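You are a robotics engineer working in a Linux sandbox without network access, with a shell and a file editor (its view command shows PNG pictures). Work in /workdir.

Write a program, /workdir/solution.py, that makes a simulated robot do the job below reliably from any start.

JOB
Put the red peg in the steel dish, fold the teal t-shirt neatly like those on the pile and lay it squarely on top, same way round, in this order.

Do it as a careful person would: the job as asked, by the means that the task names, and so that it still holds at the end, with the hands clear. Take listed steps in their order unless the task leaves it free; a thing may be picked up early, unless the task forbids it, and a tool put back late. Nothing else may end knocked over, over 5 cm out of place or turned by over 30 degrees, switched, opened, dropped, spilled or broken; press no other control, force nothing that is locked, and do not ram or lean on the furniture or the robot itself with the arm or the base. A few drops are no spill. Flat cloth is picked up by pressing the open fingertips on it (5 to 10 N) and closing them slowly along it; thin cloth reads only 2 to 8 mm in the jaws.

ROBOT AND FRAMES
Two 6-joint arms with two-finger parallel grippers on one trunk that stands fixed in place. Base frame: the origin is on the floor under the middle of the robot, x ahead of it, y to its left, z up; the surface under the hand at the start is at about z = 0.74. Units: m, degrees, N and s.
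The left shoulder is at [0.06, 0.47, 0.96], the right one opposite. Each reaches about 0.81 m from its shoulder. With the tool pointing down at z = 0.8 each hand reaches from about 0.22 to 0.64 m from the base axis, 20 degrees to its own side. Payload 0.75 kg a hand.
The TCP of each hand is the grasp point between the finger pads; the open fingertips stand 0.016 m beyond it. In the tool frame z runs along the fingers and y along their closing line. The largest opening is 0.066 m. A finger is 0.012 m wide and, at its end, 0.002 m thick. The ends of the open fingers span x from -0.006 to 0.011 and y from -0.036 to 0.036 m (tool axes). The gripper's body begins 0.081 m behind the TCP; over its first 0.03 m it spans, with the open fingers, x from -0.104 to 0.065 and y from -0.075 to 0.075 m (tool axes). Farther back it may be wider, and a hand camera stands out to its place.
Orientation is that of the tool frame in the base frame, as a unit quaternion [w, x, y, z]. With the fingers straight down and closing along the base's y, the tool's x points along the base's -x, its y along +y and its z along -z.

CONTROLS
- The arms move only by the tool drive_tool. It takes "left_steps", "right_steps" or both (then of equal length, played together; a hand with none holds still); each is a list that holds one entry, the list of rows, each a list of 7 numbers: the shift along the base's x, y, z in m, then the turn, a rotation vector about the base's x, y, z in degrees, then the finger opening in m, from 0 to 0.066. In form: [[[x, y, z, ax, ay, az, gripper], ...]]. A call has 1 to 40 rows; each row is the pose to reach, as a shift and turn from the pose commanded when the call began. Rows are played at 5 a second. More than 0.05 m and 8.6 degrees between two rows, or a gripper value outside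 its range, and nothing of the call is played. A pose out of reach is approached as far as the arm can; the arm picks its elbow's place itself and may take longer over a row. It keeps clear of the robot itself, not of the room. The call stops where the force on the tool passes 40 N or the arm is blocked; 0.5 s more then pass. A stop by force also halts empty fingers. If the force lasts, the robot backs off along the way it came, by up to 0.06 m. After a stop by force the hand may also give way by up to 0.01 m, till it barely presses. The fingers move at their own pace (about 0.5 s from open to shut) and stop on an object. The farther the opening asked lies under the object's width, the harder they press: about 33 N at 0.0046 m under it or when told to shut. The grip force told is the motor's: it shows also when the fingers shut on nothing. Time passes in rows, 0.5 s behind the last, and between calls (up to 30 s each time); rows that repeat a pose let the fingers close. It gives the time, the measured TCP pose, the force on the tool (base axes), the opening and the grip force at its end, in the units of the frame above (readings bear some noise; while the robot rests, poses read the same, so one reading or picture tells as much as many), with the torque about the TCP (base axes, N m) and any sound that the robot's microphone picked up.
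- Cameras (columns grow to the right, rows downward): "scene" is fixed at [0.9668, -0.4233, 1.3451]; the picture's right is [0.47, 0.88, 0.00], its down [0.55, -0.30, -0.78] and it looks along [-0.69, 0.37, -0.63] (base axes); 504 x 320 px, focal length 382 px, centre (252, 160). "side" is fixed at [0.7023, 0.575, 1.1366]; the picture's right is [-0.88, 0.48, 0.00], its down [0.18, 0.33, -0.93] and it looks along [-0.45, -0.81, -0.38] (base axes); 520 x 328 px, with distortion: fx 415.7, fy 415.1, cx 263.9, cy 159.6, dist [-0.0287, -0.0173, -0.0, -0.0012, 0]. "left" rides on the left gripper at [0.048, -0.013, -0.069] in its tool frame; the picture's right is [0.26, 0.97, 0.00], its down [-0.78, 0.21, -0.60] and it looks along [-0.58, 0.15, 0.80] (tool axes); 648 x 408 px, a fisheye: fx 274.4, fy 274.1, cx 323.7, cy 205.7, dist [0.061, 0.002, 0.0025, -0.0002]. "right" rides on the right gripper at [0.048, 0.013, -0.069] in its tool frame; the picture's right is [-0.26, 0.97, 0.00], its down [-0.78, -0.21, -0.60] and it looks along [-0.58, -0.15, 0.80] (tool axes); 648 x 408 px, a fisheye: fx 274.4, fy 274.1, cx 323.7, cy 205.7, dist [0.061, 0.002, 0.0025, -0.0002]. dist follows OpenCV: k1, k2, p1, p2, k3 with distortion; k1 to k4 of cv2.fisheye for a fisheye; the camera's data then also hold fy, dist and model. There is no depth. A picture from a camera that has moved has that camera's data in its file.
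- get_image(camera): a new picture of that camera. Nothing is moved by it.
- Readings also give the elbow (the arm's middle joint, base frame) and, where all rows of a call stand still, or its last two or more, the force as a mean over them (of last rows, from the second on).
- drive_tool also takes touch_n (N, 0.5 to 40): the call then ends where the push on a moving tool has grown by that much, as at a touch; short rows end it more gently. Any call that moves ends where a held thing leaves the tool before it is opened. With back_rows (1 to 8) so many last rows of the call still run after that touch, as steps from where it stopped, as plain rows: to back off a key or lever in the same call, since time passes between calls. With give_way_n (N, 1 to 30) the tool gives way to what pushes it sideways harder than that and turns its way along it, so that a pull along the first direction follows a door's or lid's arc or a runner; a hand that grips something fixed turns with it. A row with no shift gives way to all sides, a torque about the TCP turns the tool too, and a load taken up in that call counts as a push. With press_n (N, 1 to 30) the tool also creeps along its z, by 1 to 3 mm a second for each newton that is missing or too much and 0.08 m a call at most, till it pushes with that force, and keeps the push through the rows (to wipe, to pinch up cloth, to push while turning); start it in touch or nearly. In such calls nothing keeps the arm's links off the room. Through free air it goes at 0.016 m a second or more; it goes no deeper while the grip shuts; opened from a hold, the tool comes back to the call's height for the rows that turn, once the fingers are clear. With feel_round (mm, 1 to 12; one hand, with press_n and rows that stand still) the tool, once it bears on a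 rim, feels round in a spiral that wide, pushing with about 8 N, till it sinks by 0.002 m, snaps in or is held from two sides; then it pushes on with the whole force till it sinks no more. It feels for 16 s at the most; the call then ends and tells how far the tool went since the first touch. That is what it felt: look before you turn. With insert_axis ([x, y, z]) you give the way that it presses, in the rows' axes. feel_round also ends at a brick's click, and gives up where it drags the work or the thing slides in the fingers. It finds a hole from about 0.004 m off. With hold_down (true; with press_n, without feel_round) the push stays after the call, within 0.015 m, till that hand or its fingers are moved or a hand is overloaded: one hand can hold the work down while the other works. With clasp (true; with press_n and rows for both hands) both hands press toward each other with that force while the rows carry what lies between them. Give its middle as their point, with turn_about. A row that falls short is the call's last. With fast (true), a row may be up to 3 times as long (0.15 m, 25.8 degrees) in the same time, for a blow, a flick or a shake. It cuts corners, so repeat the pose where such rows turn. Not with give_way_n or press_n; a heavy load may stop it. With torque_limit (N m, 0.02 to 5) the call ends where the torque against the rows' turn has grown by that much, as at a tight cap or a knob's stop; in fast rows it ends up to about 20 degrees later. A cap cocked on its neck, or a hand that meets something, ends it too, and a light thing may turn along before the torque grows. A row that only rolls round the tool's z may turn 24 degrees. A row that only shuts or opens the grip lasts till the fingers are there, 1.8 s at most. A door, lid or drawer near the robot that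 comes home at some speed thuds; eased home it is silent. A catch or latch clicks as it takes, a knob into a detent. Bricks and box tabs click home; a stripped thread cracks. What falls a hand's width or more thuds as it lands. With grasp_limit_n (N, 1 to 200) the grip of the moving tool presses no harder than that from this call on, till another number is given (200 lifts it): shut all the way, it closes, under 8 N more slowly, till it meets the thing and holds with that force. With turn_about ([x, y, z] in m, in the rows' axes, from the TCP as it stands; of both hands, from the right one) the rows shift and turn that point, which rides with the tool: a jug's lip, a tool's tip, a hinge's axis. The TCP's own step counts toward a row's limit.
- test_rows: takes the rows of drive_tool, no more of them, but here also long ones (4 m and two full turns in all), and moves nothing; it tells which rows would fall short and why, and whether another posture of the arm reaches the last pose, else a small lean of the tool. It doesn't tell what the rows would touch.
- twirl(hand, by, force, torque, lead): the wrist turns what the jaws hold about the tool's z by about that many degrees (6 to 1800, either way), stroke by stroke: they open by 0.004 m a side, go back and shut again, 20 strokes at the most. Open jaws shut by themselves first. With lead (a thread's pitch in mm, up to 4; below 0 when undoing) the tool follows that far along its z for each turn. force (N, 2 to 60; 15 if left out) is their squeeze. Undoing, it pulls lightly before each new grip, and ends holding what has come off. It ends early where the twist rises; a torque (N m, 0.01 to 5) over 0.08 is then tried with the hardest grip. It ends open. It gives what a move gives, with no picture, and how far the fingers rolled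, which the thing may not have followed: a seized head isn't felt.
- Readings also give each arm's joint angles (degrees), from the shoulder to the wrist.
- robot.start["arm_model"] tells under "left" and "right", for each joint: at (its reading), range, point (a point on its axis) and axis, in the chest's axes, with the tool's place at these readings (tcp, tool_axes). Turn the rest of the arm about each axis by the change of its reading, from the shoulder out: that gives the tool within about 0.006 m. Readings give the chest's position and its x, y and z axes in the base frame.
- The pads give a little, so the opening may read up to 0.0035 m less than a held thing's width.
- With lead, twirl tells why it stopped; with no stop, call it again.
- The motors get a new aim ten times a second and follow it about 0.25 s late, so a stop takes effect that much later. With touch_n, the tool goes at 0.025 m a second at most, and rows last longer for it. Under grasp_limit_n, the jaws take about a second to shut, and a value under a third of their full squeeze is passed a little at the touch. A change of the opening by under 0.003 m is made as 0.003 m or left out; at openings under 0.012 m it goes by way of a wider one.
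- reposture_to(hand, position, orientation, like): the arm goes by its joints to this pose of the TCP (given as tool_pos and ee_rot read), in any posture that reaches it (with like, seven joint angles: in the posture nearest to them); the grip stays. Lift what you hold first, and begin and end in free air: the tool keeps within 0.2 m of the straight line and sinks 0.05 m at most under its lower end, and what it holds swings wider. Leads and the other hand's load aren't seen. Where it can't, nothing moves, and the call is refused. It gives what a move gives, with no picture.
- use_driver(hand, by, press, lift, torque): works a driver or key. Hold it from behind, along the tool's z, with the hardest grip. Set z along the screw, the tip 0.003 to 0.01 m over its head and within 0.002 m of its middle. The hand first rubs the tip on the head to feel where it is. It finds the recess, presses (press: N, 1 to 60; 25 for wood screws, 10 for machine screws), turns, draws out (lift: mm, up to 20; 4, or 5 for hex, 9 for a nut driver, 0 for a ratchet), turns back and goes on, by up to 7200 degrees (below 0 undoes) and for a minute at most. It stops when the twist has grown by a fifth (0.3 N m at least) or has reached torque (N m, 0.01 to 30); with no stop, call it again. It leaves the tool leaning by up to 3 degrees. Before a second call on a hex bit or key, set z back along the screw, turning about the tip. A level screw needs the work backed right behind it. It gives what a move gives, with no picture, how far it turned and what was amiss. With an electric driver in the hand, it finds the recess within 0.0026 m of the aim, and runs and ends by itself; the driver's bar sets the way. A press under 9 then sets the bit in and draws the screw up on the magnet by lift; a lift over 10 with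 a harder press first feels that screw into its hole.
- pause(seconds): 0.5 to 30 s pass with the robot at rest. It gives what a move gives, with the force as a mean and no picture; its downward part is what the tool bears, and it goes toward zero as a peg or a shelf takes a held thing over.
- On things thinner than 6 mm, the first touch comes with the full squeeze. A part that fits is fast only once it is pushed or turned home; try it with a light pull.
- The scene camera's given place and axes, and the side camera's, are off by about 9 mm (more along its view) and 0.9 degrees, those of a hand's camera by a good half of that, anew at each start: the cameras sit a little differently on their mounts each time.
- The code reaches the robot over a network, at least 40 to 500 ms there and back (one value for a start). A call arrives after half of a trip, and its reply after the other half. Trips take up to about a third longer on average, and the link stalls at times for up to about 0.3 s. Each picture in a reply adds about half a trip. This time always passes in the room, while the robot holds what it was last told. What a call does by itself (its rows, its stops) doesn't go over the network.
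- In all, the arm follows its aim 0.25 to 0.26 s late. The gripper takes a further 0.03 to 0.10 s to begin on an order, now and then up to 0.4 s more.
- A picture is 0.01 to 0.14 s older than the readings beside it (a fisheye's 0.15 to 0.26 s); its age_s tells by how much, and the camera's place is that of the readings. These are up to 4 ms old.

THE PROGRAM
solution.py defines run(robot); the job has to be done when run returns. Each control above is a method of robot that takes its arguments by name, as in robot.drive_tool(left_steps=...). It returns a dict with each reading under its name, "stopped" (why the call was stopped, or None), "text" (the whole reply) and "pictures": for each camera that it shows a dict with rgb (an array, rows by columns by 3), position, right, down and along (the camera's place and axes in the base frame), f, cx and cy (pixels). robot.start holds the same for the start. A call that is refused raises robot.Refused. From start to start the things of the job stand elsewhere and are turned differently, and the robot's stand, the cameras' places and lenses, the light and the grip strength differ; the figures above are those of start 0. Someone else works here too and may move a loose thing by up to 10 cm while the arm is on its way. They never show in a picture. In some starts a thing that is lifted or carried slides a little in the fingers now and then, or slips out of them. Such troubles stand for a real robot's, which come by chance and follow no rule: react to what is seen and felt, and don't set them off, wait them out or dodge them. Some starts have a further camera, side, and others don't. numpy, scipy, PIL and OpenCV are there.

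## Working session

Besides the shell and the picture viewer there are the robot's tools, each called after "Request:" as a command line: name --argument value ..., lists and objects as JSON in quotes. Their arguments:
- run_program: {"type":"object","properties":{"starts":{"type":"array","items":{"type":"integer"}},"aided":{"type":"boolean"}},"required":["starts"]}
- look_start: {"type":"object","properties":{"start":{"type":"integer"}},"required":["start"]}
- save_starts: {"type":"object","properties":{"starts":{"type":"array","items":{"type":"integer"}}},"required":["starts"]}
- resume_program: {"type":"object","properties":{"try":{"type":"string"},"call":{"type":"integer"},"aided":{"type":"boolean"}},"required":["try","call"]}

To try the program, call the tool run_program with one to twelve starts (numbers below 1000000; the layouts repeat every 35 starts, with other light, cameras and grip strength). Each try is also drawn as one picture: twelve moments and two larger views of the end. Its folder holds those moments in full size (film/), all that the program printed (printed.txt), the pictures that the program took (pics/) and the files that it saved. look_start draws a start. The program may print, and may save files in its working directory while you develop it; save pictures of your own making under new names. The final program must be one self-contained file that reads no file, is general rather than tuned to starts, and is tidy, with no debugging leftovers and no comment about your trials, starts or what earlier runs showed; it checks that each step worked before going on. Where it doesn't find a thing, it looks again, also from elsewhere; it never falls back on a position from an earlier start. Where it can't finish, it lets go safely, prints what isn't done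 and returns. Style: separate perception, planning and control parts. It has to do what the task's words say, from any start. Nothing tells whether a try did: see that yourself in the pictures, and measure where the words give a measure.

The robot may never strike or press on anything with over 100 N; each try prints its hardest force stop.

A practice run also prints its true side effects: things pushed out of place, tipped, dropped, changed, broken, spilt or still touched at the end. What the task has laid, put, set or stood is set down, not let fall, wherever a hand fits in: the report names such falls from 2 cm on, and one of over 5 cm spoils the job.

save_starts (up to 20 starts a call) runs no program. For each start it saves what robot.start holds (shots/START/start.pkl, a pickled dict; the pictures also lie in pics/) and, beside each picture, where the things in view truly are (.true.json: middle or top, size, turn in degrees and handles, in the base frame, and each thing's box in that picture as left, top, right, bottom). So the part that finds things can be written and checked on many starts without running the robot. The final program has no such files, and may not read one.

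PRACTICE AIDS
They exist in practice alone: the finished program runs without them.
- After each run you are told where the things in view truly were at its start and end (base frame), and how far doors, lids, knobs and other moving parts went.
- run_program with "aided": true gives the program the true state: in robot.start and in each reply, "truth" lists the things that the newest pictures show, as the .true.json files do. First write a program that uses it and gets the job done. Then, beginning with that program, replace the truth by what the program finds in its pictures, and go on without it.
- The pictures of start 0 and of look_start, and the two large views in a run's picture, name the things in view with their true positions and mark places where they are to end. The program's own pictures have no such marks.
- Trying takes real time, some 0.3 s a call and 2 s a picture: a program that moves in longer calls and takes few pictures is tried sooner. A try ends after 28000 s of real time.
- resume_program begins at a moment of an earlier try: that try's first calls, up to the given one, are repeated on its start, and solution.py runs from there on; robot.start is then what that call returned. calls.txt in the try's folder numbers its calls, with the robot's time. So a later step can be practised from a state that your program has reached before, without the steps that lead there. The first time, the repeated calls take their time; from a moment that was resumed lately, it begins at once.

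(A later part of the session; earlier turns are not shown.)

Request:
run_program --starts '[0,1,2,3,4,5,6,7,8,9,10,11]'

```text
start 0: the program ran to its end; ended at 377 s after 196 calls; force stops 2, the hardest at 40 N; side effects: none; picture: runs/019_start0/film.png
truly, at the start (base frame, m): red peg middle [0.318, -0.205, 0.748], turned -177.0 degrees; tee dish top [0.56, -0.35, 0.744], turned -90.0 degrees; teal t-shirt middle [0.492, 0.151, 0.742], its own corners (two of the hem, then the upper outer ends) [[0.312, -0.07, 0.742], [0.225, 0.252, 0.742], [0.537, 0.425, 0.743], [0.668, -0.062, 0.743]], the middle of its top edge [0.688, 0.204, 0.742], 100% lying open; folded orange t-shirt middle [0.345, -0.433, 0.792], turned -87.0 degrees; folded yellow t-shirt middle [0.358, -0.431, 0.771], turned -86.0 degrees; steel dish middle [0.56, -0.35, 0.754], turned -90.0 degrees; folded red t-shirt middle [0.351, -0.428, 0.75], turned -89.0 degrees; red peg box middle [0.43, -0.605, 0.755], turned -3.0 degrees; yellow laundry soap middle [0.295, -0.605, 0.755], turned 3.0 degrees; green starch box middle [0.42, -0.7, 0.756], turned 1.0 degrees; purple whitener bottle middle [0.53, -0.71, 0.775], turned -90.0 degrees
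truly, at the end (base frame, m): red peg middle [0.551, -0.352, 0.752], turned 88.0 degrees; tee dish top [0.558, -0.351, 0.744], turned -90.0 degrees; teal t-shirt middle [0.337, -0.417, 0.811], its own corners (two of the hem, then the upper outer ends) [[0.4, -0.321, 0.749], [0.42, -0.505, 0.806], [0.4, -0.406, 0.809], [0.375, -0.448, 0.812]], the middle of its top edge [0.461, -0.399, 0.801], 32% lying open; folded orange t-shirt middle [0.343, -0.432, 0.792], turned -90.0 degrees; folded yellow t-shirt middle [0.353, -0.43, 0.771], turned -89.0 degrees; folded red t-shirt middle [0.35, -0.421, 0.75], turned -89.0 degrees; steel dish middle [0.558, -0.351, 0.754], turned -90.0 degrees; green key cap middle [0.37, 0.485, 0.75], turned 180.0 degrees; silver key cap middle [0.295, 0.485, 0.75], turned 180.0 degrees; silver key cap middle [0.37, 0.54, 0.75], turned 180.0 degrees; red peg box middle [0.43, -0.605, 0.755], turned -3.0 degrees; silver key cap middle [0.295, 0.54, 0.75], turned 180.0 degrees; yellow laundry soap middle [0.295, -0.605, 0.755], turned 3.0 degrees; black display block middle [0.465, 0.54, 0.746], turned -90.0 degrees; silver key cap middle [0.37, 0.595, 0.75], turned 180.0 degrees; red key cap middle [0.295, 0.595, 0.75], turned 180.0 degrees
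truly, parts that move: brown carton left wall turns from 90 (shut) to 0 (open) degrees: 2 at the start, 2 to 2 on the way, 2 at the end; brown carton left bottom flap turns from 90 (shut) to 0 (open) degrees: 0 at the start, 0 to 0 on the way, 0 at the end; brown carton left top flap turns from 90 (shut) to 0 (open) degrees: 0 at the start, 0 to 0 on the way, 0 at the end; brown carton front top flap turns from 90 (shut) to 0 (open) degrees: 0 at the start, 0 to 0 on the way, 0 at the end

start 1: the program ran to its end; ended at 291 s after 193 calls; force stops 0; side effects: none; picture: runs/019_start1/film.png
truly, at the start (base frame, m): red peg middle [0.264, -0.159, 0.748], turned -177.0 degrees; tee dish top [0.56, -0.35, 0.744], turned -90.0 degrees; teal t-shirt middle [0.465, 0.13, 0.742], its own corners (two of the hem, then the upper outer ends) [[0.257, -0.065, 0.742], [0.214, 0.265, 0.742], [0.547, 0.395, 0.743], [0.611, -0.106, 0.743]], the middle of its top edge [0.666, 0.156, 0.742], 100% lying open; folded orange t-shirt middle [0.358, -0.343, 0.792], turned -92.0 degrees; folded yellow t-shirt middle [0.369, -0.346, 0.771], turned -91.0 degrees; folded red t-shirt middle [0.362, -0.342, 0.75], turned -93.0 degrees; steel dish middle [0.56, -0.35, 0.754], turned -90.0 degrees; red peg box middle [0.43, -0.605, 0.755], turned -3.0 degrees; yellow laundry soap middle [0.295, -0.605, 0.755], turned 3.0 degrees
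truly, at the end (base frame, m): red peg middle [0.555, -0.353, 0.752], turned 92.0 degrees; tee dish top [0.56, -0.35, 0.744], turned -90.0 degrees; teal t-shirt middle [0.343, -0.322, 0.809], its own corners (two of the hem, then the upper outer ends) [[0.431, -0.237, 0.751], [0.414, -0.446, 0.815], [0.406, -0.312, 0.811], [0.368, -0.36, 0.807]], the middle of its top edge [0.466, -0.314, 0.804], 31% lying open; folded orange t-shirt middle [0.354, -0.351, 0.792], turned -96.0 degrees; folded yellow t-shirt middle [0.364, -0.355, 0.771], turned -96.0 degrees; folded red t-shirt middle [0.36, -0.348, 0.75], turned -96.0 degrees; steel dish middle [0.56, -0.35, 0.754], turned -90.0 degrees; green key cap middle [0.37, 0.485, 0.75], turned 180.0 degrees; silver key cap middle [0.295, 0.485, 0.75], turned 180.0 degrees; black display block middle [0.465, 0.54, 0.746], turned -90.0 degrees
truly, parts that move: brown carton left wall turns from 90 (shut) to 0 (open) degrees: 2 at the start, 2 to 2 on the way, 2 at the end; brown carton left bottom flap turns from 90 (shut) to 0 (open) degrees: 0 at the start, 0 to 0 on the way, 0 at the end

start 2: the program ran to its end; ended at 298 s after 195 calls; force stops 3, the hardest at 40 N; side effects: none; picture: runs/019_start2/film.png
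truly, at the start (base frame, m): red peg middle [0.306, -0.18, 0.748], turned 37.0 degrees; tee dish top [0.56, -0.35, 0.744], turned -90.0 degrees; teal t-shirt middle [0.471, 0.111, 0.742], its own corners (two of the hem, then the upper outer ends) [[0.265, -0.086, 0.742], [0.219, 0.243, 0.742], [0.55, 0.377, 0.743], [0.62, -0.123, 0.743]], the middle of its top edge [0.672, 0.139, 0.742], 100% lying open; folded orange t-shirt middle [0.347, -0.411, 0.792], turned -90.0 degrees; folded yellow t-shirt middle [0.36, -0.412, 0.771], turned -89.0 degrees; steel dish middle [0.56, -0.35, 0.754], turned -90.0 degrees; folded red t-shirt middle [0.351, -0.409, 0.75], turned -91.0 degrees; red peg box middle [0.43, -0.605, 0.755], turned -3.0 degrees; yellow laundry soap middle [0.295, -0.605, 0.755], turned 3.0 degrees; green starch box middle [0.42, -0.7, 0.756], turned 1.0 degrees; purple whitener bottle middle [0.53, -0.71, 0.775], turned -90.0 degrees
truly, at the end (base frame, m): red peg middle [0.549, -0.357, 0.752], turned -92.0 degrees; tee dish top [0.56, -0.35, 0.744], turned -90.0 degrees; teal t-shirt middle [0.343, -0.4, 0.812], its own corners (two of the hem, then the upper outer ends) [[0.431, -0.287, 0.742], [0.334, -0.447, 0.804], [0.381, -0.394, 0.814], [0.37, -0.437, 0.817]], the middle of its top edge [0.434, -0.42, 0.804], 29% lying open; folded orange t-shirt middle [0.338, -0.406, 0.792], turned -98.0 degrees; folded yellow t-shirt middle [0.344, -0.415, 0.771], turned -97.0 degrees; folded red t-shirt middle [0.34, -0.411, 0.75], turned -96.0 degrees; steel dish middle [0.56, -0.35, 0.754], turned -90.0 degrees; green key cap middle [0.37, 0.485, 0.75], turned 180.0 degrees; silver key cap middle [0.295, 0.485, 0.75], turned 180.0 degrees;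 silver key cap middle [0.37, 0.54, 0.75], turned 180.0 degrees; silver key cap middle [0.295, 0.54, 0.75], turned 180.0 degrees; black display block middle [0.465, 0.54, 0.746], turned -90.0 degrees; red peg box middle [0.43, -0.605, 0.755], turned -3.0 degrees; silver key cap middle [0.37, 0.595, 0.75], turned 180.0 degrees; yellow laundry soap middle [0.295, -0.605, 0.755], turned 3.0 degrees; red key cap middle [0.295, 0.595, 0.75], turned 180.0 degrees
truly, parts that move: brown carton left wall turns from 90 (shut) to 0 (open) degrees: 2 at the start, 2 to 2 on the way, 2 at the end; brown carton left bottom flap turns from 90 (shut) to 0 (open) degrees: 0 at the start, 0 to 0 on the way, 0 at the end; brown carton left top flap turns from 90 (shut) to 0 (open) degrees: 0 at the start, 0 to 0 on the way, 0 at the end

start 3: the program ran to its end; ended at 302 s after 195 calls; force stops 1, the hardest at 40 N; side effects: none; picture: runs/019_start3/film.png
truly, at the start (base frame, m): red peg middle [0.437, -0.194, 0.748], turned 38.0 degrees; tee dish top [0.56, -0.35, 0.744], turned -90.0 degrees; teal t-shirt middle [0.517, 0.13, 0.742], its own corners (two of the hem, then the upper outer ends) [[0.31, -0.066, 0.742], [0.265, 0.264, 0.742], [0.597, 0.395, 0.743], [0.665, -0.105, 0.743]], the middle of its top edge [0.718, 0.157, 0.742], 100% lying open; folded orange t-shirt middle [0.342, -0.424, 0.792], turned -88.0 degrees; folded yellow t-shirt middle [0.355, -0.423, 0.771], turned -87.0 degrees; folded red t-shirt middle [0.347, -0.42, 0.75], turned -90.0 degrees; steel dish middle [0.56, -0.35, 0.754], turned -90.0 degrees
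truly, at the end (base frame, m): red peg middle [0.553, -0.36, 0.752], turned -92.0 degrees; tee dish top [0.557, -0.351, 0.744], turned -90.0 degrees; teal t-shirt middle [0.328, -0.409, 0.807], its own corners (two of the hem, then the upper outer ends) [[0.415, -0.3, 0.742], [0.434, -0.523, 0.813], [0.375, -0.373, 0.811], [0.377, -0.433, 0.807]], the middle of its top edge [0.438, -0.404, 0.804], 30% lying open; folded yellow t-shirt middle [0.346, -0.43, 0.771], turned -93.0 degrees; folded orange t-shirt middle [0.33, -0.436, 0.792], turned -95.0 degrees; folded red t-shirt middle [0.343, -0.426, 0.75], turned -93.0 degrees; steel dish middle [0.557, -0.351, 0.754], turned -90.0 degrees; green key cap middle [0.37, 0.485, 0.75], turned 180.0 degrees; silver key cap middle [0.295, 0.485, 0.75], turned 180.0 degrees; silver key cap middle [0.37, 0.54, 0.75], turned 180.0 degrees; silver key cap middle [0.295, 0.54, 0.75], turned 180.0 degrees; red peg box middle [0.43, -0.605, 0.755], turned -3.0 degrees; yellow laundry soap middle [0.295, -0.605, 0.755], turned 3.0 degrees; black display block middle [0.465, 0.54, 0.746], turned -90.0 degrees; silver key cap middle [0.37, 0.595, 0.75], turned 180.0 degrees; red key cap middle [0.295, 0.595, 0.75], turned 180.0 degrees
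truly, parts that move: brown carton left wall turns from 90 (shut) to 0 (open) degrees: 2 at the start, 2 to 2 on the way, 2 at the end; brown carton left bottom flap turns from 90 (shut) to 0 (open) degrees: 0 at the start, 0 to 0 on the way, 0 at the end; brown carton left top flap turns from 90 (shut) to 0 (open) degrees: 0 at the start, 0 to 0 on the way, 0 at the end

start 4: the program ran to its end; ended at 291 s after 195 calls; force stops 2, the hardest at 40 N; side effects: none; picture: runs/019_start4/film.png
truly, at the start (base frame, m): red peg middle [0.341, -0.177, 0.748], turned 46.0 degrees; tee dish top [0.51, -0.35, 0.744], turned -90.0 degrees; teal t-shirt middle [0.431, 0.15, 0.742], its own corners (two of the hem, then the upper outer ends) [[0.219, -0.041, 0.742], [0.183, 0.29, 0.742], [0.518, 0.413, 0.743], [0.573, -0.089, 0.743]], the middle of its top edge [0.633, 0.172, 0.742], 100% lying open; steel dish middle [0.51, -0.35, 0.754], turned -90.0 degrees; folded orange t-shirt middle [0.294, -0.401, 0.792], turned -92.0 degrees; red peg box middle [0.38, -0.605, 0.755], turned -3.0 degrees; folded yellow t-shirt middle [0.305, -0.403, 0.771], turned -91.0 degrees; folded red t-shirt middle [0.298, -0.4, 0.75], turned -93.0 degrees; purple whitener bottle middle [0.48, -0.71, 0.775], turned -90.0 degrees; green starch box middle [0.37, -0.7, 0.756], turned 1.0 degrees; yellow laundry soap middle [0.245, -0.605, 0.755], turned 3.0 degrees; blue detergent bar middle [0.24, -0.7, 0.753], turned -2.0 degrees; leaflet middle [0.714, -0.81, 0.873], turned -90.0 degrees
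truly, at the end (base frame, m): red peg middle [0.5, -0.358, 0.752], turned -89.0 degrees; tee dish top [0.51, -0.35, 0.744], turned -90.0 degrees; teal t-shirt middle [0.301, -0.385, 0.81], its own corners (two of the hem, then the upper outer ends) [[0.377, -0.305, 0.781], [0.373, -0.483, 0.808], [0.412, -0.41, 0.806], [0.335, -0.416, 0.808]], the middle of its top edge [0.415, -0.333, 0.795], 31% lying open; folded orange t-shirt middle [0.306, -0.411, 0.792], turned -92.0 degrees; folded yellow t-shirt middle [0.319, -0.41, 0.771], turned -93.0 degrees; folded red t-shirt middle [0.314, -0.404, 0.75], turned -94.0 degrees; steel dish middle [0.51, -0.35, 0.754], turned -90.0 degrees; green key cap middle [0.32, 0.485, 0.75], turned 180.0 degrees; silver key cap middle [0.245, 0.485, 0.75], turned 180.0 degrees; silver key cap middle [0.32, 0.54, 0.75], turned -180.0 degrees; black display block middle [0.415, 0.54, 0.746], turned -90.0 degrees; silver key cap middle [0.245, 0.54, 0.75], turned -180.0 degrees; red peg box middle [0.38, -0.605, 0.755], turned -3.0 degrees; silver key cap middle [0.32, 0.595, 0.75], turned 180.0 degrees; yellow laundry soap middle [0.245, -0.605, 0.755], turned 3.0 degrees; red key cap middle [0.245, 0.595, 0.75], turned 180.0 degrees
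truly, parts that move: brown carton left wall turns from 90 (shut) to 0 (open) degrees: 2 at the start, 2 to 2 on the way, 2 at the end; brown carton left bottom flap turns from 90 (shut) to 0 (open) degrees: 0 at the start, 0 to 0 on the way, 0 at the end; brown carton left top flap turns from 90 (shut) to 0 (open) degrees: 0 at the start, 0 to 0 on the way, 0 at the end

start 5: the program ran to its end; ended at 351 s after 194 calls; force stops 1, the hardest at 40 N; side effects: child tee is still touched; picture: runs/019_start5/film.png
truly, at the start (base frame, m): red peg middle [0.348, -0.059, 0.748], turned -24.0 degrees; tee dish top [0.51, -0.3, 0.744], turned -90.0 degrees; teal t-shirt middle [0.462, 0.195, 0.742], its own corners (two of the hem, then the upper outer ends) [[0.244, 0.011, 0.742], [0.218, 0.343, 0.742], [0.557, 0.456, 0.743], [0.596, -0.047, 0.743]], the middle of its top edge [0.664, 0.211, 0.742], 100% lying open; folded orange t-shirt middle [0.299, -0.359, 0.792], turned -96.0 degrees; folded yellow t-shirt middle [0.309, -0.365, 0.771], turned -95.0 degrees; folded red t-shirt middle [0.303, -0.361, 0.75], turned -97.0 degrees; steel dish middle [0.51, -0.3, 0.754], turned -90.0 degrees
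truly, at the end (base frame, m): red peg middle [0.503, -0.305, 0.752], turned -90.0 degrees; tee dish top [0.51, -0.3, 0.744], turned -90.0 degrees; teal t-shirt middle [0.279, -0.353, 0.812], its own corners (two of the hem, then the upper outer ends) [[0.399, -0.261, 0.796], [0.357, -0.457, 0.811], [0.323, -0.327, 0.811], [0.312, -0.393, 0.807]], the middle of its top edge [0.39, -0.369, 0.804], 31% lying open; folded orange t-shirt middle [0.301, -0.363, 0.792], turned -98.0 degrees; folded yellow t-shirt middle [0.313, -0.367, 0.771], turned -97.0 degrees; folded red t-shirt middle [0.309, -0.366, 0.75], turned -97.0 degrees; steel dish middle [0.51, -0.3, 0.754], turned -90.0 degrees; green key cap middle [0.32, 0.535, 0.75], turned 180.0 degrees; silver key cap middle [0.245, 0.535, 0.75], turned 180.0 degrees; red peg box middle [0.38, -0.555, 0.755], turned -3.0 degrees; yellow laundry soap middle [0.245, -0.555, 0.755], turned 3.0 degrees; silver key cap middle [0.32, 0.59, 0.75], turned 180.0 degrees; black display block middle [0.415, 0.59, 0.746], turned -90.0 degrees; silver key cap middle [0.245, 0.59, 0.75], turned 180.0 degrees
truly, parts that move: brown carton left wall turns from 90 (shut) to 0 (open) degrees: 2 at the start, 2 to 2 on the way, 2 at the end; brown carton left bottom flap turns from 90 (shut) to 0 (open) degrees: 0 at the start, 0 to 0 on the way, 0 at the end; brown carton left top flap turns from 90 (shut) to 0 (open) degrees: 0 at the start, 0 to 0 on the way, 0 at the end

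start 6: the program ran to its end; ended at 306 s after 195 calls; force stops 2, the hardest at 40 N; side effects: none; picture: runs/019_start6/film.png
truly, at the start (base frame, m): red peg middle [0.283, -0.172, 0.748], turned -126.0 degrees; tee dish top [0.56, -0.35, 0.744], turned -90.0 degrees; teal t-shirt middle [0.493, 0.182, 0.742], its own corners (two of the hem, then the upper outer ends) [[0.288, -0.016, 0.742], [0.24, 0.314, 0.742], [0.571, 0.448, 0.743], [0.643, -0.052, 0.743]], the middle of its top edge [0.694, 0.211, 0.742], 100% lying open; folded orange t-shirt middle [0.343, -0.39, 0.792], turned -87.0 degrees; folded yellow t-shirt middle [0.356, -0.388, 0.771], turned -86.0 degrees; folded red t-shirt middle [0.349, -0.385, 0.75], turned -88.0 degrees; steel dish middle [0.56, -0.35, 0.754], turned -90.0 degrees; yellow laundry soap middle [0.295, -0.605, 0.755], turned 3.0 degrees; red peg box middle [0.43, -0.605, 0.755], turned -3.0 degrees
truly, at the end (base frame, m): red peg middle [0.555, -0.356, 0.752], turned 92.0 degrees; tee dish top [0.56, -0.35, 0.744], turned -90.0 degrees; teal t-shirt middle [0.338, -0.375, 0.811], its own corners (two of the hem, then the upper outer ends) [[0.43, -0.283, 0.779], [0.432, -0.48, 0.812], [0.379, -0.342, 0.812], [0.367, -0.37, 0.807]], the middle of its top edge [0.458, -0.359, 0.798], 32% lying open; folded orange t-shirt middle [0.338, -0.389, 0.792], turned -92.0 degrees; folded yellow t-shirt middle [0.355, -0.382, 0.771], turned -90.0 degrees; folded red t-shirt middle [0.352, -0.382, 0.75], turned -89.0 degrees; steel dish middle [0.56, -0.35, 0.754], turned -90.0 degrees; green key cap middle [0.37, 0.485, 0.75], turned 180.0 degrees; silver key cap middle [0.295, 0.485, 0.75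], turned 180.0 degrees; silver key cap middle [0.37, 0.54, 0.75], turned -180.0 degrees; silver key cap middle [0.295, 0.54, 0.75], turned -180.0 degrees; black display block middle [0.465, 0.54, 0.746], turned -90.0 degrees; silver key cap middle [0.37, 0.595, 0.75], turned 180.0 degrees; red key cap middle [0.295, 0.595, 0.75], turned 180.0 degrees; red peg box middle [0.43, -0.605, 0.755], turned -3.0 degrees; yellow laundry soap middle [0.295, -0.605, 0.755], turned 3.0 degrees
truly, parts that move: brown carton left wall turns from 90 (shut) to 0 (open) degrees: 2 at the start, 2 to 2 on the way, 2 at the end; brown carton left bottom flap turns from 90 (shut) to 0 (open) degrees: 0 at the start, 0 to 0 on the way, 0 at the end; brown carton left top flap turns from 90 (shut) to 0 (open) degrees: 0 at the start, 0 to 0 on the way, 0 at the end

start 7: the program ran to its end; ended at 340 s after 195 calls; force stops 2, the hardest at 40 N; side effects: none; picture: runs/019_start7/film.png
truly, at the start (base frame, m): red peg middle [0.386, -0.184, 0.748], turned 26.0 degrees; tee dish top [0.51, -0.35, 0.744], turned -90.0 degrees; teal t-shirt middle [0.453, 0.11, 0.742], its own corners (two of the hem, then the upper outer ends) [[0.254, -0.095, 0.742], [0.196, 0.233, 0.742], [0.522, 0.378, 0.743], [0.61, -0.118, 0.743]], the middle of its top edge [0.653, 0.145, 0.742], 100% lying open; folded orange t-shirt middle [0.302, -0.422, 0.792], turned -91.0 degrees; folded yellow t-shirt middle [0.313, -0.425, 0.771], turned -90.0 degrees; steel dish middle [0.51, -0.35, 0.754], turned -90.0 degrees; folded red t-shirt middle [0.306, -0.421, 0.75], turned -93.0 degrees; red peg box middle [0.38, -0.605, 0.755], turned -3.0 degrees; yellow laundry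 soap middle [0.245, -0.605, 0.755], turned 3.0 degrees
truly, at the end (base frame, m): red peg middle [0.507, -0.352, 0.752], turned -87.0 degrees; tee dish top [0.51, -0.35, 0.744], turned -90.0 degrees; teal t-shirt middle [0.295, -0.413, 0.815], its own corners (two of the hem, then the upper outer ends) [[0.408, -0.334, 0.811], [0.385, -0.496, 0.809], [0.337, -0.412, 0.811], [0.318, -0.461, 0.807]], the middle of its top edge [0.405, -0.407, 0.804], 29% lying open; folded orange t-shirt middle [0.311, -0.417, 0.792], turned -94.0 degrees; folded yellow t-shirt middle [0.323, -0.422, 0.771], turned -94.0 degrees; folded red t-shirt middle [0.317, -0.425, 0.75], turned -95.0 degrees; steel dish middle [0.51, -0.35, 0.754], turned -90.0 degrees; green key cap middle [0.32, 0.485, 0.75], turned 180.0 degrees; silver key cap middle [0.245, 0.485, 0.75], turned 180.0 degrees; silver key cap middle [0.32, 0.54, 0.75], turned 180.0 degrees; red peg box middle [0.38, -0.605, 0.755], turned -3.0 degrees; black display block middle [0.415, 0.54, 0.746], turned -90.0 degrees; silver key cap middle [0.245, 0.54, 0.75], turned 180.0 degrees; yellow laundry soap middle [0.245, -0.605, 0.755], turned 3.0 degrees; silver key cap middle [0.32, 0.595, 0.75], turned 180.0 degrees; red key cap middle [0.245, 0.595, 0.75], turned 180.0 degrees
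truly, parts that move: brown carton left wall turns from 90 (shut) to 0 (open) degrees: 2 at the start, 2 to 2 on the way, 2 at the end; brown carton left bottom flap turns from 90 (shut) to 0 (open) degrees: 0 at the start, 0 to 0 on the way, 0 at the end; brown carton left top flap turns from 90 (shut) to 0 (open) degrees: 0 at the start, 0 to 0 on the way, 0 at the end

start 8: the program did not end by itself; ended at 223 s after 163 calls; force stops 0; side effects: tee pile was pushed out of place; child tee is still touched; picture: runs/019_start8/film.png
truly, at the start (base frame, m): red peg middle [0.49, -0.211, 0.748], turned -106.0 degrees; tee dish top [0.56, -0.35, 0.744], turned -90.0 degrees; teal t-shirt middle [0.498, 0.147, 0.742], its own corners (two of the hem, then the upper outer ends) [[0.321, -0.077, 0.742], [0.23, 0.243, 0.742], [0.539, 0.421, 0.743], [0.677, -0.065, 0.743]], the middle of its top edge [0.693, 0.202, 0.742], 100% lying open; folded orange t-shirt middle [0.344, -0.417, 0.792], turned -94.0 degrees; folded yellow t-shirt middle [0.354, -0.422, 0.771], turned -93.0 degrees; folded red t-shirt middle [0.348, -0.418, 0.75], turned -95.0 degrees; steel dish middle [0.56, -0.35, 0.754], turned -90.0 degrees; red peg box middle [0.43, -0.605, 0.755], turned -3.0 degrees; yellow laundry soap middle [0.295, -0.605, 0.755], turned 3.0 degrees
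truly, at the end (base frame, m): red peg middle [0.555, -0.357, 0.752], turned 92.0 degrees; tee dish top [0.557, -0.351, 0.744], turned -90.0 degrees; teal t-shirt middle [0.354, -0.143, 0.812], its own corners (two of the hem, then the upper outer ends) [[0.434, -0.062, 0.77], [0.418, -0.236, 0.805], [0.449, -0.169, 0.812], [0.377, -0.16, 0.807]], the middle of its top edge [0.466, -0.112, 0.792], 29% lying open; folded orange t-shirt middle [0.347, -0.166, 0.792], turned -92.0 degrees; folded yellow t-shirt middle [0.358, -0.167, 0.771], turned -92.0 degrees; folded red t-shirt middle [0.355, -0.165, 0.75], turned -92.0 degrees; steel dish middle [0.557, -0.351, 0.754], turned -90.0 degrees; yellow laundry soap middle [0.295, -0.605, 0.755], turned 3.0 degrees; red peg box middle [0.43, -0.605, 0.755], turned -3.0 degrees
truly, parts that move: brown carton left wall turns from 90 (shut) to 0 (open) degrees: 2 at the start, 2 to 2 on the way, 2 at the end; brown carton left bottom flap turns from 90 (shut) to 0 (open) degrees: 0 at the start, 0 to 0 on the way, 0 at the end; brown carton left top flap turns from 90 (shut) to 0 (open) degrees: 0 at the start, 0 to 0 on the way, 0 at the end

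start 9: the program ran to its end; ended at 279 s after 193 calls; force stops 0; side effects: none; picture: runs/019_start9/film.png
truly, at the start (base frame, m): red peg middle [0.332, -0.154, 0.748], turned -148.0 degrees; tee dish top [0.51, -0.3, 0.744], turned -90.0 degrees; teal t-shirt middle [0.438, 0.18, 0.742], its own corners (two of the hem, then the upper outer ends) [[0.222, -0.006, 0.742], [0.193, 0.326, 0.742], [0.531, 0.442, 0.743], [0.574, -0.061, 0.743]], the middle of its top edge [0.64, 0.198, 0.742], 100% lying open; folded orange t-shirt middle [0.297, -0.328, 0.792], turned -95.0 degrees; folded yellow t-shirt middle [0.307, -0.334, 0.771], turned -94.0 degrees; folded red t-shirt middle [0.301, -0.33, 0.75], turned -97.0 degrees; steel dish middle [0.51, -0.3, 0.754], turned -90.0 degrees; red peg box middle [0.38, -0.555, 0.755], turned -3.0 degrees; yellow laundry soap middle [0.245, -0.555, 0.755], turned 3.0 degrees
truly, at the end (base frame, m): red peg middle [0.509, -0.306, 0.752], turned 90.0 degrees; tee dish top [0.51, -0.3, 0.744], turned -90.0 degrees; teal t-shirt middle [0.324, -0.329, 0.813], its own corners (two of the hem, then the upper outer ends) [[0.253, -0.208, 0.778], [0.459, -0.276, 0.808], [0.455, -0.25, 0.757], [0.354, -0.333, 0.822]], the middle of its top edge [0.348, -0.256, 0.81], 29% lying open; folded orange t-shirt middle [0.307, -0.325, 0.792], turned -98.0 degrees; folded yellow t-shirt middle [0.318, -0.332, 0.771], turned -97.0 degrees; folded red t-shirt middle [0.314, -0.33, 0.75], turned -97.0 degrees; steel dish middle [0.51, -0.3, 0.754], turned -90.0 degrees; green key cap middle [0.32, 0.535, 0.75], turned 180.0 degrees; silver key cap middle [0.245, 0.535, 0.75], turned 180.0 degrees; silver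 key cap middle [0.32, 0.59, 0.75], turned 180.0 degrees; black display block middle [0.415, 0.59, 0.746], turned -90.0 degrees; silver key cap middle [0.245, 0.59, 0.75], turned 180.0 degrees
truly, parts that move: brown carton left wall turns from 90 (shut) to 0 (open) degrees: 2 at the start, 2 to 2 on the way, 2 at the end; brown carton left bottom flap turns from 90 (shut) to 0 (open) degrees: 0 at the start, 0 to 0 on the way, 0 at the end; brown carton left top flap turns from 90 (shut) to 0 (open) degrees: 0 at the start, 0 to 0 on the way, 0 at the end

start 10: the program did not end by itself; ended at 262 s after 181 calls; force stops 0; side effects: tee pile was pushed out of place; child tee is still touched; picture: runs/019_start10/film.png
truly, at the start (base frame, m): red peg middle [0.321, -0.154, 0.748], turned 130.0 degrees; tee dish top [0.51, -0.3, 0.744], turned -90.0 degrees; teal t-shirt middle [0.455, 0.173, 0.742], its own corners (two of the hem, then the upper outer ends) [[0.214, 0.022, 0.742], [0.235, 0.354, 0.742], [0.586, 0.418, 0.743], [0.554, -0.086, 0.743]], the middle of its top edge [0.658, 0.161, 0.742], 100% lying open; folded orange t-shirt middle [0.307, -0.352, 0.792], turned -90.0 degrees; folded yellow t-shirt middle [0.32, -0.353, 0.771], turned -89.0 degrees; folded red t-shirt middle [0.311, -0.35, 0.75], turned -91.0 degrees; steel dish middle [0.51, -0.3, 0.754], turned -90.0 degrees
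truly, at the end (base frame, m): red peg middle [0.503, -0.3, 0.752], turned 91.0 degrees; tee dish top [0.51, -0.3, 0.744], turned -90.0 degrees; teal t-shirt middle [0.305, -0.2, 0.81], its own corners (two of the hem, then the upper outer ends) [[0.394, -0.111, 0.754], [0.396, -0.303, 0.805], [0.357, -0.172, 0.811], [0.342, -0.23, 0.807]], the middle of its top edge [0.424, -0.193, 0.8], 31% lying open; folded red t-shirt middle [0.32, -0.207, 0.75], turned -91.0 degrees; folded yellow t-shirt middle [0.327, -0.209, 0.771], turned -90.0 degrees; folded orange t-shirt middle [0.303, -0.21, 0.792], turned -95.0 degrees; steel dish middle [0.51, -0.3, 0.754], turned -90.0 degrees; green key cap middle [0.32, 0.535, 0.75], turned 180.0 degrees; silver key cap middle [0.245, 0.535, 0.75], turned 180.0 degrees; black display block middle [0.415, 0.59, 0.746], turned -90.0 degrees; silver key cap middle [0.245, 0.59, 0.75], turned 180.0 degrees
truly, parts that move: brown carton left wall turns from 90 (shut) to 0 (open) degrees: 2 at the start, 2 to 2 on the way, 2 at the end; brown carton left bottom flap turns from 90 (shut) to 0 (open) degrees: 0 at the start, 0 to 0 on the way, 0 at the end; brown carton left top flap turns from 90 (shut) to 0 (open) degrees: 0 at the start, 0 to 0 on the way, 0 at the end; brown carton front top flap turns from 90 (shut) to 0 (open) degrees: 0 at the start, 0 to 0 on the way, 0 at the end

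start 11: the program ran to its end; ended at 312 s after 195 calls; force stops 0; side effects: none; picture: runs/019_start11/film.png
truly, at the start (base frame, m): red peg middle [0.444, -0.211, 0.748], turned -60.0 degrees; tee dish top [0.56, -0.35, 0.744], turned -90.0 degrees; teal t-shirt middle [0.471, 0.111, 0.742], its own corners (two of the hem, then the upper outer ends) [[0.265, -0.086, 0.742], [0.219, 0.243, 0.742], [0.55, 0.377, 0.743], [0.62, -0.123, 0.743]], the middle of its top edge [0.672, 0.139, 0.742], 100% lying open; folded orange t-shirt middle [0.344, -0.411, 0.792], turned -87.0 degrees; folded yellow t-shirt middle [0.357, -0.41, 0.771], turned -86.0 degrees; folded red t-shirt middle [0.351, -0.407, 0.75], turned -89.0 degrees; steel dish middle [0.56, -0.35, 0.754], turned -90.0 degrees; red peg box middle [0.43, -0.605, 0.755], turned -3.0 degrees; yellow laundry soap middle [0.295, -0.605, 0.755], turned 3.0 degrees
truly, at the end (base frame, m): red peg middle [0.555, -0.351, 0.752], turned -90.0 degrees; tee dish top [0.56, -0.35, 0.744], turned -90.0 degrees; teal t-shirt middle [0.324, -0.409, 0.815], its own corners (two of the hem, then the upper outer ends) [[0.415, -0.327, 0.808], [0.416, -0.481, 0.808], [0.401, -0.409, 0.806], [0.358, -0.429, 0.807]], the middle of its top edge [0.439, -0.384, 0.804], 30% lying open; folded orange t-shirt middle [0.347, -0.418, 0.792], turned -91.0 degrees; folded yellow t-shirt middle [0.359, -0.416, 0.771], turned -90.0 degrees; folded red t-shirt middle [0.354, -0.414, 0.75], turned -90.0 degrees; steel dish middle [0.56, -0.35, 0.754], turned -90.0 degrees; green key cap middle [0.37, 0.485, 0.75], turned 180.0 degrees; silver key cap middle [0.295, 0.485, 0.75], turned 180.0 degrees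; silver key cap middle [0.37, 0.54, 0.75], turned 180.0 degrees; silver key cap middle [0.295, 0.54, 0.75], turned 180.0 degrees; red peg box middle [0.43, -0.605, 0.755], turned -3.0 degrees; black display block middle [0.465, 0.54, 0.746], turned -90.0 degrees; yellow laundry soap middle [0.295, -0.605, 0.755], turned 3.0 degrees; silver key cap middle [0.37, 0.595, 0.75], turned 180.0 degrees; red key cap middle [0.295, 0.595, 0.75], turned 180.0 degrees
truly, parts that move: brown carton left wall turns from 90 (shut) to 0 (open) degrees: 2 at the start, 2 to 2 on the way, 2 at the end; brown carton left bottom flap turns from 90 (shut) to 0 (open) degrees: 0 at the start, 0 to 0 on the way, 0 at the end; brown carton left top flap turns from 90 (shut) to 0 (open) degrees: 0 at the start, 0 to 0 on the way, 0 at the end
```

```bash
cd /workdir; for k in 0 1 2 3 4 5 6 7 8 9 10 11; do echo "--- $k"; grep -E '^==|!!|MISSED|PEG AGAIN|pile found|Traceback|Error' runs/019_start$k/log.txt | awk '/^==/{t=$0;next}{print t" :: "$0}' | cut -c1-230; done; cat runs/019_start8/printed.txt | tail -5; tail -5 runs/019_start10/printed.txt; ls runs/019_start8 runs/019_start10
```

```text
--- 0
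== pile ::   pile found True
== pile ::   !! False stopped in row 3 (right hand): the force on the tool passed its limit at 40 N (the readings are from after the stop); the commanded pose is now the measured one ['stopped in row 3 (right hand): the force on t
== pile ::   !! False stopped in row 4 (right hand): the force on the tool passed its limit at 40 N (the readings are from after the stop); the commanded pose is now the measured one ['stopped in row 4 (right hand): the force on t
== pile near ::   pile found True
--- 1
== pile ::   pile found True
== pile near ::   pile found True
--- 2
== pile ::   pile found True
== pile ::   !! False stopped in row 4 (right hand): the force on the tool passed its limit at 40 N (the readings are from after the stop); the commanded pose is now the measured one ['stopped in row 4 (right hand): the force on t
== pile ::   !! False stopped in row 4 (right hand): the force on the tool passed its limit at 40 N (the readings are from after the stop); the commanded pose is now the measured one ['stopped in row 4 (right hand): the force on t
== pile ::   !! False stopped in row 3 (right hand): the force on the tool passed its limit at 40 N (the readings are from after the stop); the commanded pose is now the measured one ['stopped in row 3 (right hand): the force on t
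== pile near ::   pile found True
--- 3
== pile ::   pile found True
== pile ::   !! False stopped in row 3 (right hand): the force on the tool passed its limit at 40 N (the readings are from after the stop); the commanded pose is now the measured one ['stopped in row 3 (right hand): the force on t
== pile near ::   pile found True
--- 4
== pile ::   pile found True
== pile ::   !! False stopped in row 3 (right hand): the force on the tool passed its limit at 40 N (the readings are from after the stop); the commanded pose is now the measured one ['stopped in row 3 (right hand): the force on t
== pile ::   !! False stopped in row 5 (right hand): the force on the tool passed its limit at 40 N (the readings are from after the stop); the commanded pose is now the measured one ['stopped in row 5 (right hand): the force on t
== pile near ::   pile found True
--- 5
== pile ::   pile found True
== pile ::   !! False stopped in row 4 (right hand): the force on the tool passed its limit at 40 N (the readings are from after the stop); the commanded pose is now the measured one ['stopped in row 4 (right hand): the force on t
== pile near ::   pile found True
--- 6
== pile ::   pile found True
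== pile ::   !! False stopped in row 5 (right hand): the force on the tool passed its limit at 40 N (the readings are from after the stop); the commanded pose is now the measured one ['stopped in row 5 (right hand): the force on t
== pile ::   !! False stopped in row 2 (right hand): the force on the tool passed its limit at 40 N (the readings are from after the stop); the commanded pose is now the measured one ['stopped in row 2 (right hand): the force on t
== pile near ::   pile found True
--- 7
== pile ::   pile found True
== pile ::   !! False stopped in row 5 (right hand): the force on the tool passed its limit at 40 N (the readings are from after the stop); the commanded pose is now the measured one ['stopped in row 5 (right hand): the force on t
== pile ::   !! False stopped in row 5 (right hand): the force on the tool passed its limit at 40 N (the readings are from after the stop); the commanded pose is now the measured one ['stopped in row 5 (right hand): the force on t
== pile near ::   pile found True
--- 8
== pile ::   pile found True
== pile near ::   pile found True
--- 9
== pile ::   pile found True
== pile near ::   pile found True
--- 10
== pile ::   pile found True
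== pile near ::   pile found True
--- 11
== pile ::   pile found True
== pile near ::   pile found True
runs/019_start10:
calls.txt
film
film.png
log.txt
pics
printed.txt
solution.py

runs/019_start8:
calls.txt
film
film.png
log.txt
pics
printed.txt
solution.py
```

```bash
cd /workdir && python3 tools/top.py 019 0,1,2,3,4,5,6,7,9,11 4 1.05 0.14,0.52,-0.58,-0.2,0.82 end
```

```text
(no output)
```

View /workdir/viz/m1.png

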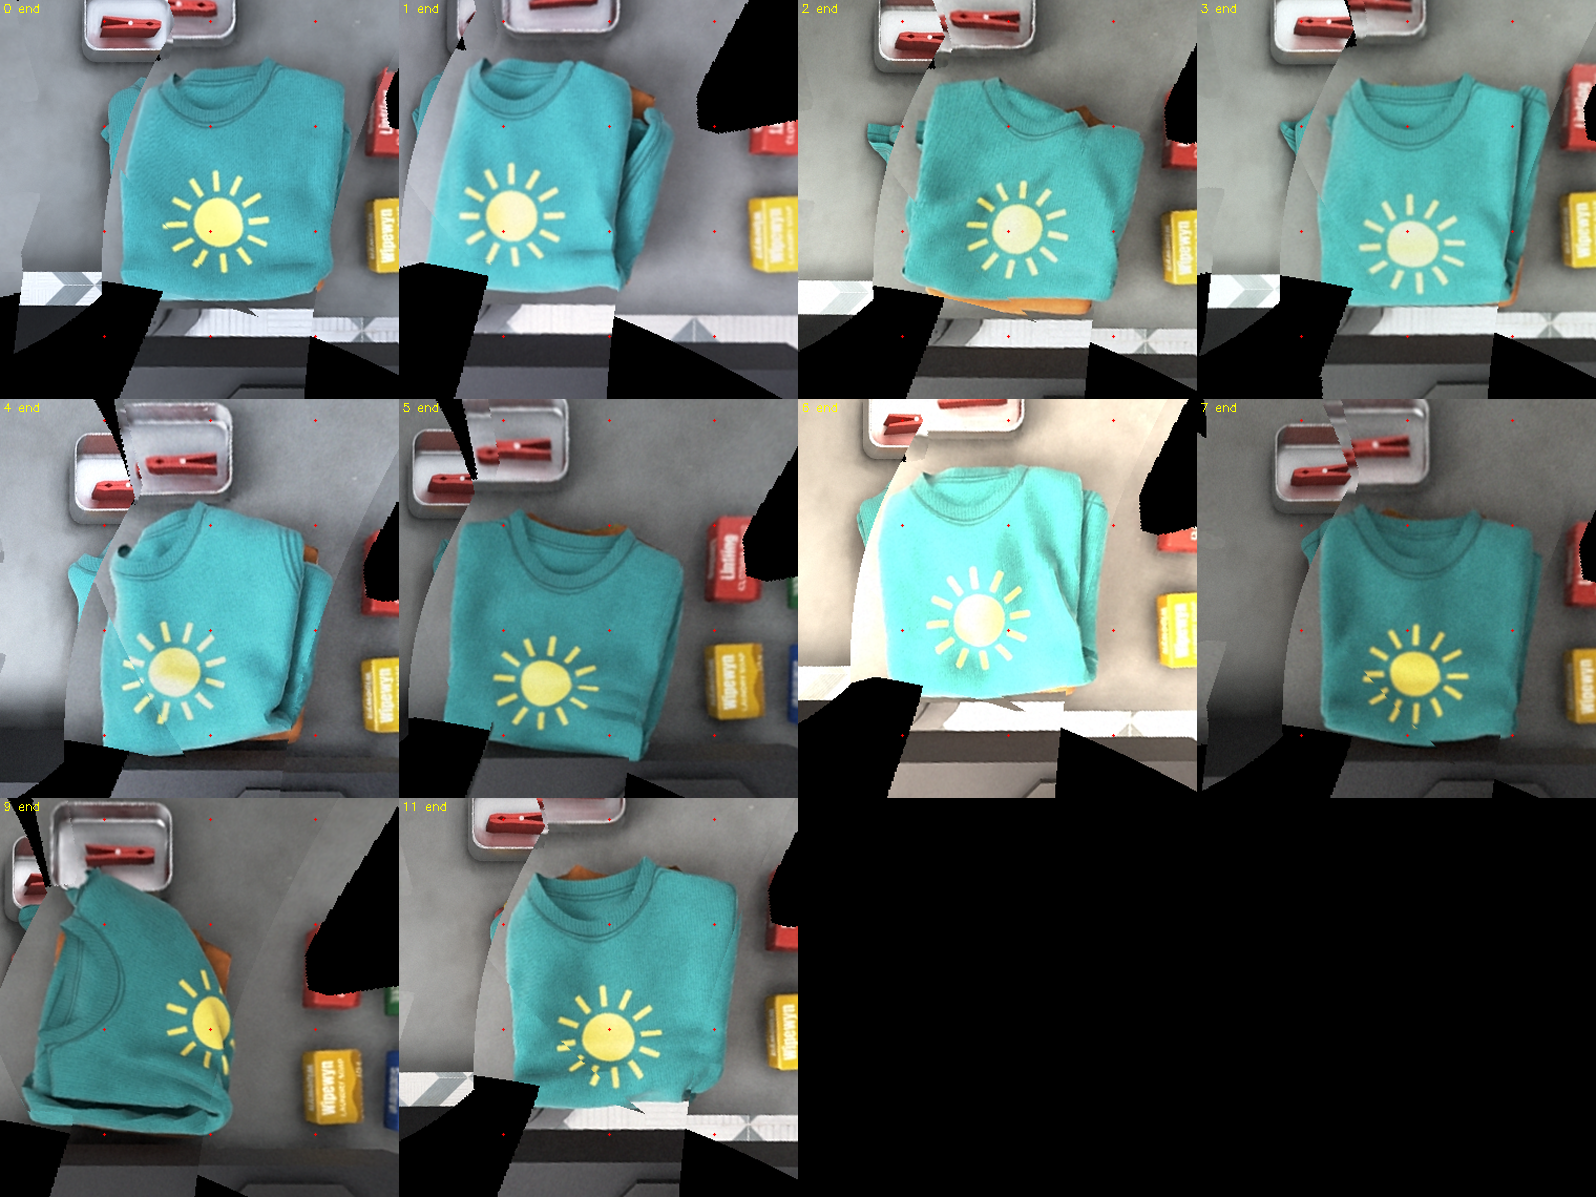

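```bash
cd /workdir && tail -4 runs/019_start8/log.txt; tail -4 runs/019_start8/calls.txt; tail -4 runs/019_start10/log.txt; tail -4 runs/019_start10/calls.txt; cat runs/019_start8/printed.txt runs/019_start10/printed.txt; ls -la --time-style=full-iso runs/019_start*/film.png
```

```text
== laying
t=222.3 left tip [ 0.289 -0.074  0.837] err [-3.  4.  3.] dR [-0.2 -0.3  0.2] F [ 1.9 -5.7  5.3] w 0.0057
t=222.3 right tip [ 0.289 -0.226  0.831] err [-1. -2. -2.] dR [-0.3  0.2  0.3] F [2.2 3.8 5.4] w 0.0039
== laid
160 222.3 s drive_tool
161 222.4 s get_image
162 222.5 s get_image
163 222.6 s get_image
t=256.0 left tip [0.339 0.299 1.041] err [ 4. -2.  1.] dR [ 1.4 -1.7 -0.3] F [ -0.7  -0.5 -10.9] w 0.0656
t=259.4 right tip [ 0.305 -0.095  0.859] err [-1. -1.  2.] dR [-2.5 -0.4  0.2] F [ -6.2 -13.6   1. ] w 0.0636
t=260.6 right tip [ 0.301 -0.097  0.77 ] err [-5. -4. -2.] dR [-0.9 -0.   0.9] F [1.  4.3 3.9] w 0.0636
t=261.8 right tip [ 0.302 -0.098  0.745] err [-4. -4. -2.] dR [-1.   0.2  0.1] F [ -7.5 -12.    5.2] w 0.0636
178 259.4 s drive_tool
179 260.6 s drive_tool
180 261.8 s drive_tool
181 261.9 s get_image
-rw-r--r-- 1 agent agent 1647805 1970-01-01 00:00:00.000000000 +0000 runs/019_start0/film.png
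-rw-r--r-- 1 agent agent 1674152 1970-01-01 00:00:00.000000000 +0000 runs/019_start1/film.png
-rw-r--r-- 1 agent agent 1549237 1970-01-01 00:00:00.000000000 +0000 runs/019_start10/film.png
-rw-r--r-- 1 agent agent 1639237 1970-01-01 00:00:00.000000000 +0000 runs/019_start11/film.png
-rw-r--r-- 1 agent agent 1517344 1970-01-01 00:00:00.000000000 +0000 runs/019_start2/film.png
-rw-r--r-- 1 agent agent 1724564 1970-01-01 00:00:00.000000000 +0000 runs/019_start3/film.png
-rw-r--r-- 1 agent agent 1506236 1970-01-01 00:00:00.000000000 +0000 runs/019_start4/film.png
-rw-r--r-- 1 agent agent 1403157 1970-01-01 00:00:00.000000000 +0000 runs/019_start5/film.png
-rw-r--r-- 1 agent agent 1667868 1970-01-01 00:00:00.000000000 +0000 runs/019_start6/film.png
-rw-r--r-- 1 agent agent 1622564 1970-01-01 00:00:00.000000000 +0000 runs/019_start7/film.png
-rw-r--r-- 1 agent agent 1501575 1970-01-01 00:00:00.000000000 +0000 runs/019_start8/film.png
-rw-r--r-- 1 agent agent 1566912 1970-01-01 00:00:00.000000000 +0000 runs/019_start9/film.png
```

```bash
cd /workdir && python3 tools/strip.py 019 0,1,2,3,4,5,6,7,9,11 8 0.75 0.18,0.48,0.13,0.762 half bundle; cat tools/strip.py; free -g; nproc
```

```text
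import sys,pickle,re; sys.path.insert(0,'tools')
from geo import *; from montage import montage
# strip.py run starts cols scale s0,s1,t,z tag...  top view in the shirt's own frame (last SHIRT line of that tag)
def fuse(ps,P):
    best=np.zeros(P.shape[:2]); out=np.zeros((*P.shape[:2],3),np.uint8)
    for p in ps:
        uv=project(p,P).astype(np.float32); clear=np.unpackbits(p['clear'])[:408*648].reshape(408,648)
        d=P-p['position']; w=cv2.remap(clear,uv[...,0],uv[...,1],cv2.INTER_NEAREST)*abs(d[...,2])/np.linalg.norm(d,axis=-1)**2
        im=cv2.remap(p['rgb'],uv[...,0],uv[...,1],cv2.INTER_CUBIC); m=w>best; out[m]=im[m]; best[m]=w[m]
    return out[:,:,::-1].copy()
def frame(run,s,tag):
    L=open(f'runs/{run}_start{s}/log.txt').read().split('\n'); i=L.index('== '+tag)
    l=next(x for x in L[i:] if 'SHIRT' in x); m=re.match(r'\s*SHIRT \[(.*?)\] (\S+) (\{.*\})',l)
    return np.array(m[1].split(),float),np.radians(float(m[2])),eval(m[3])
if __name__=='__main__':
    run,starts,cols,scale=sys.argv[1],sys.argv[2].split(','),int(sys.argv[3]),float(sys.argv[4]); s0,s1,t,z=map(float,sys.argv[5].split(','))
    ims=[];labs=[]
    for s in starts:
        A=pickle.load(open(f'runs/{run}_start{s}/pics.pkl','rb'))
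        for tag in sys.argv[6:]:
            try: o,a,f=frame(run,s,tag)
            except Exception: ims.append(np.zeros((len(np.arange(s1,s0,-.001)),len(np.arange(t,-t,-.001)),3),np.uint8)); labs.append(s); continue
            mid=np.mean([f['left'],f['right']]) if 'left' in f and 'right' in f else 0
            S,T=np.meshgrid(np.arange(s1,s0,-.001),np.arange(t,-t,-.001)+mid,indexing='ij')
            P=np.stack([o[0]+S*np.cos(a)-T*np.sin(a),o[1]+S*np.sin(a)+T*np.cos(a),np.full_like(S,z)],-1)
            im=fuse([p for tg,c,p in A if tg==tag and c!='scene'],P)
            for tt in(-0.0945,0,0.0945): im[::4,int((t-tt)*1000)]=(0,0,255)
            ims.append(im); labs.append(f'{s} {tag}')
    cv2.imwrite('viz/m1.png',montage(ims,cols,scale,labs))
               total        used        free      shared  buff/cache   available
Mem:               3           0           2           0           0           3
Swap:              0           0           0
2
```

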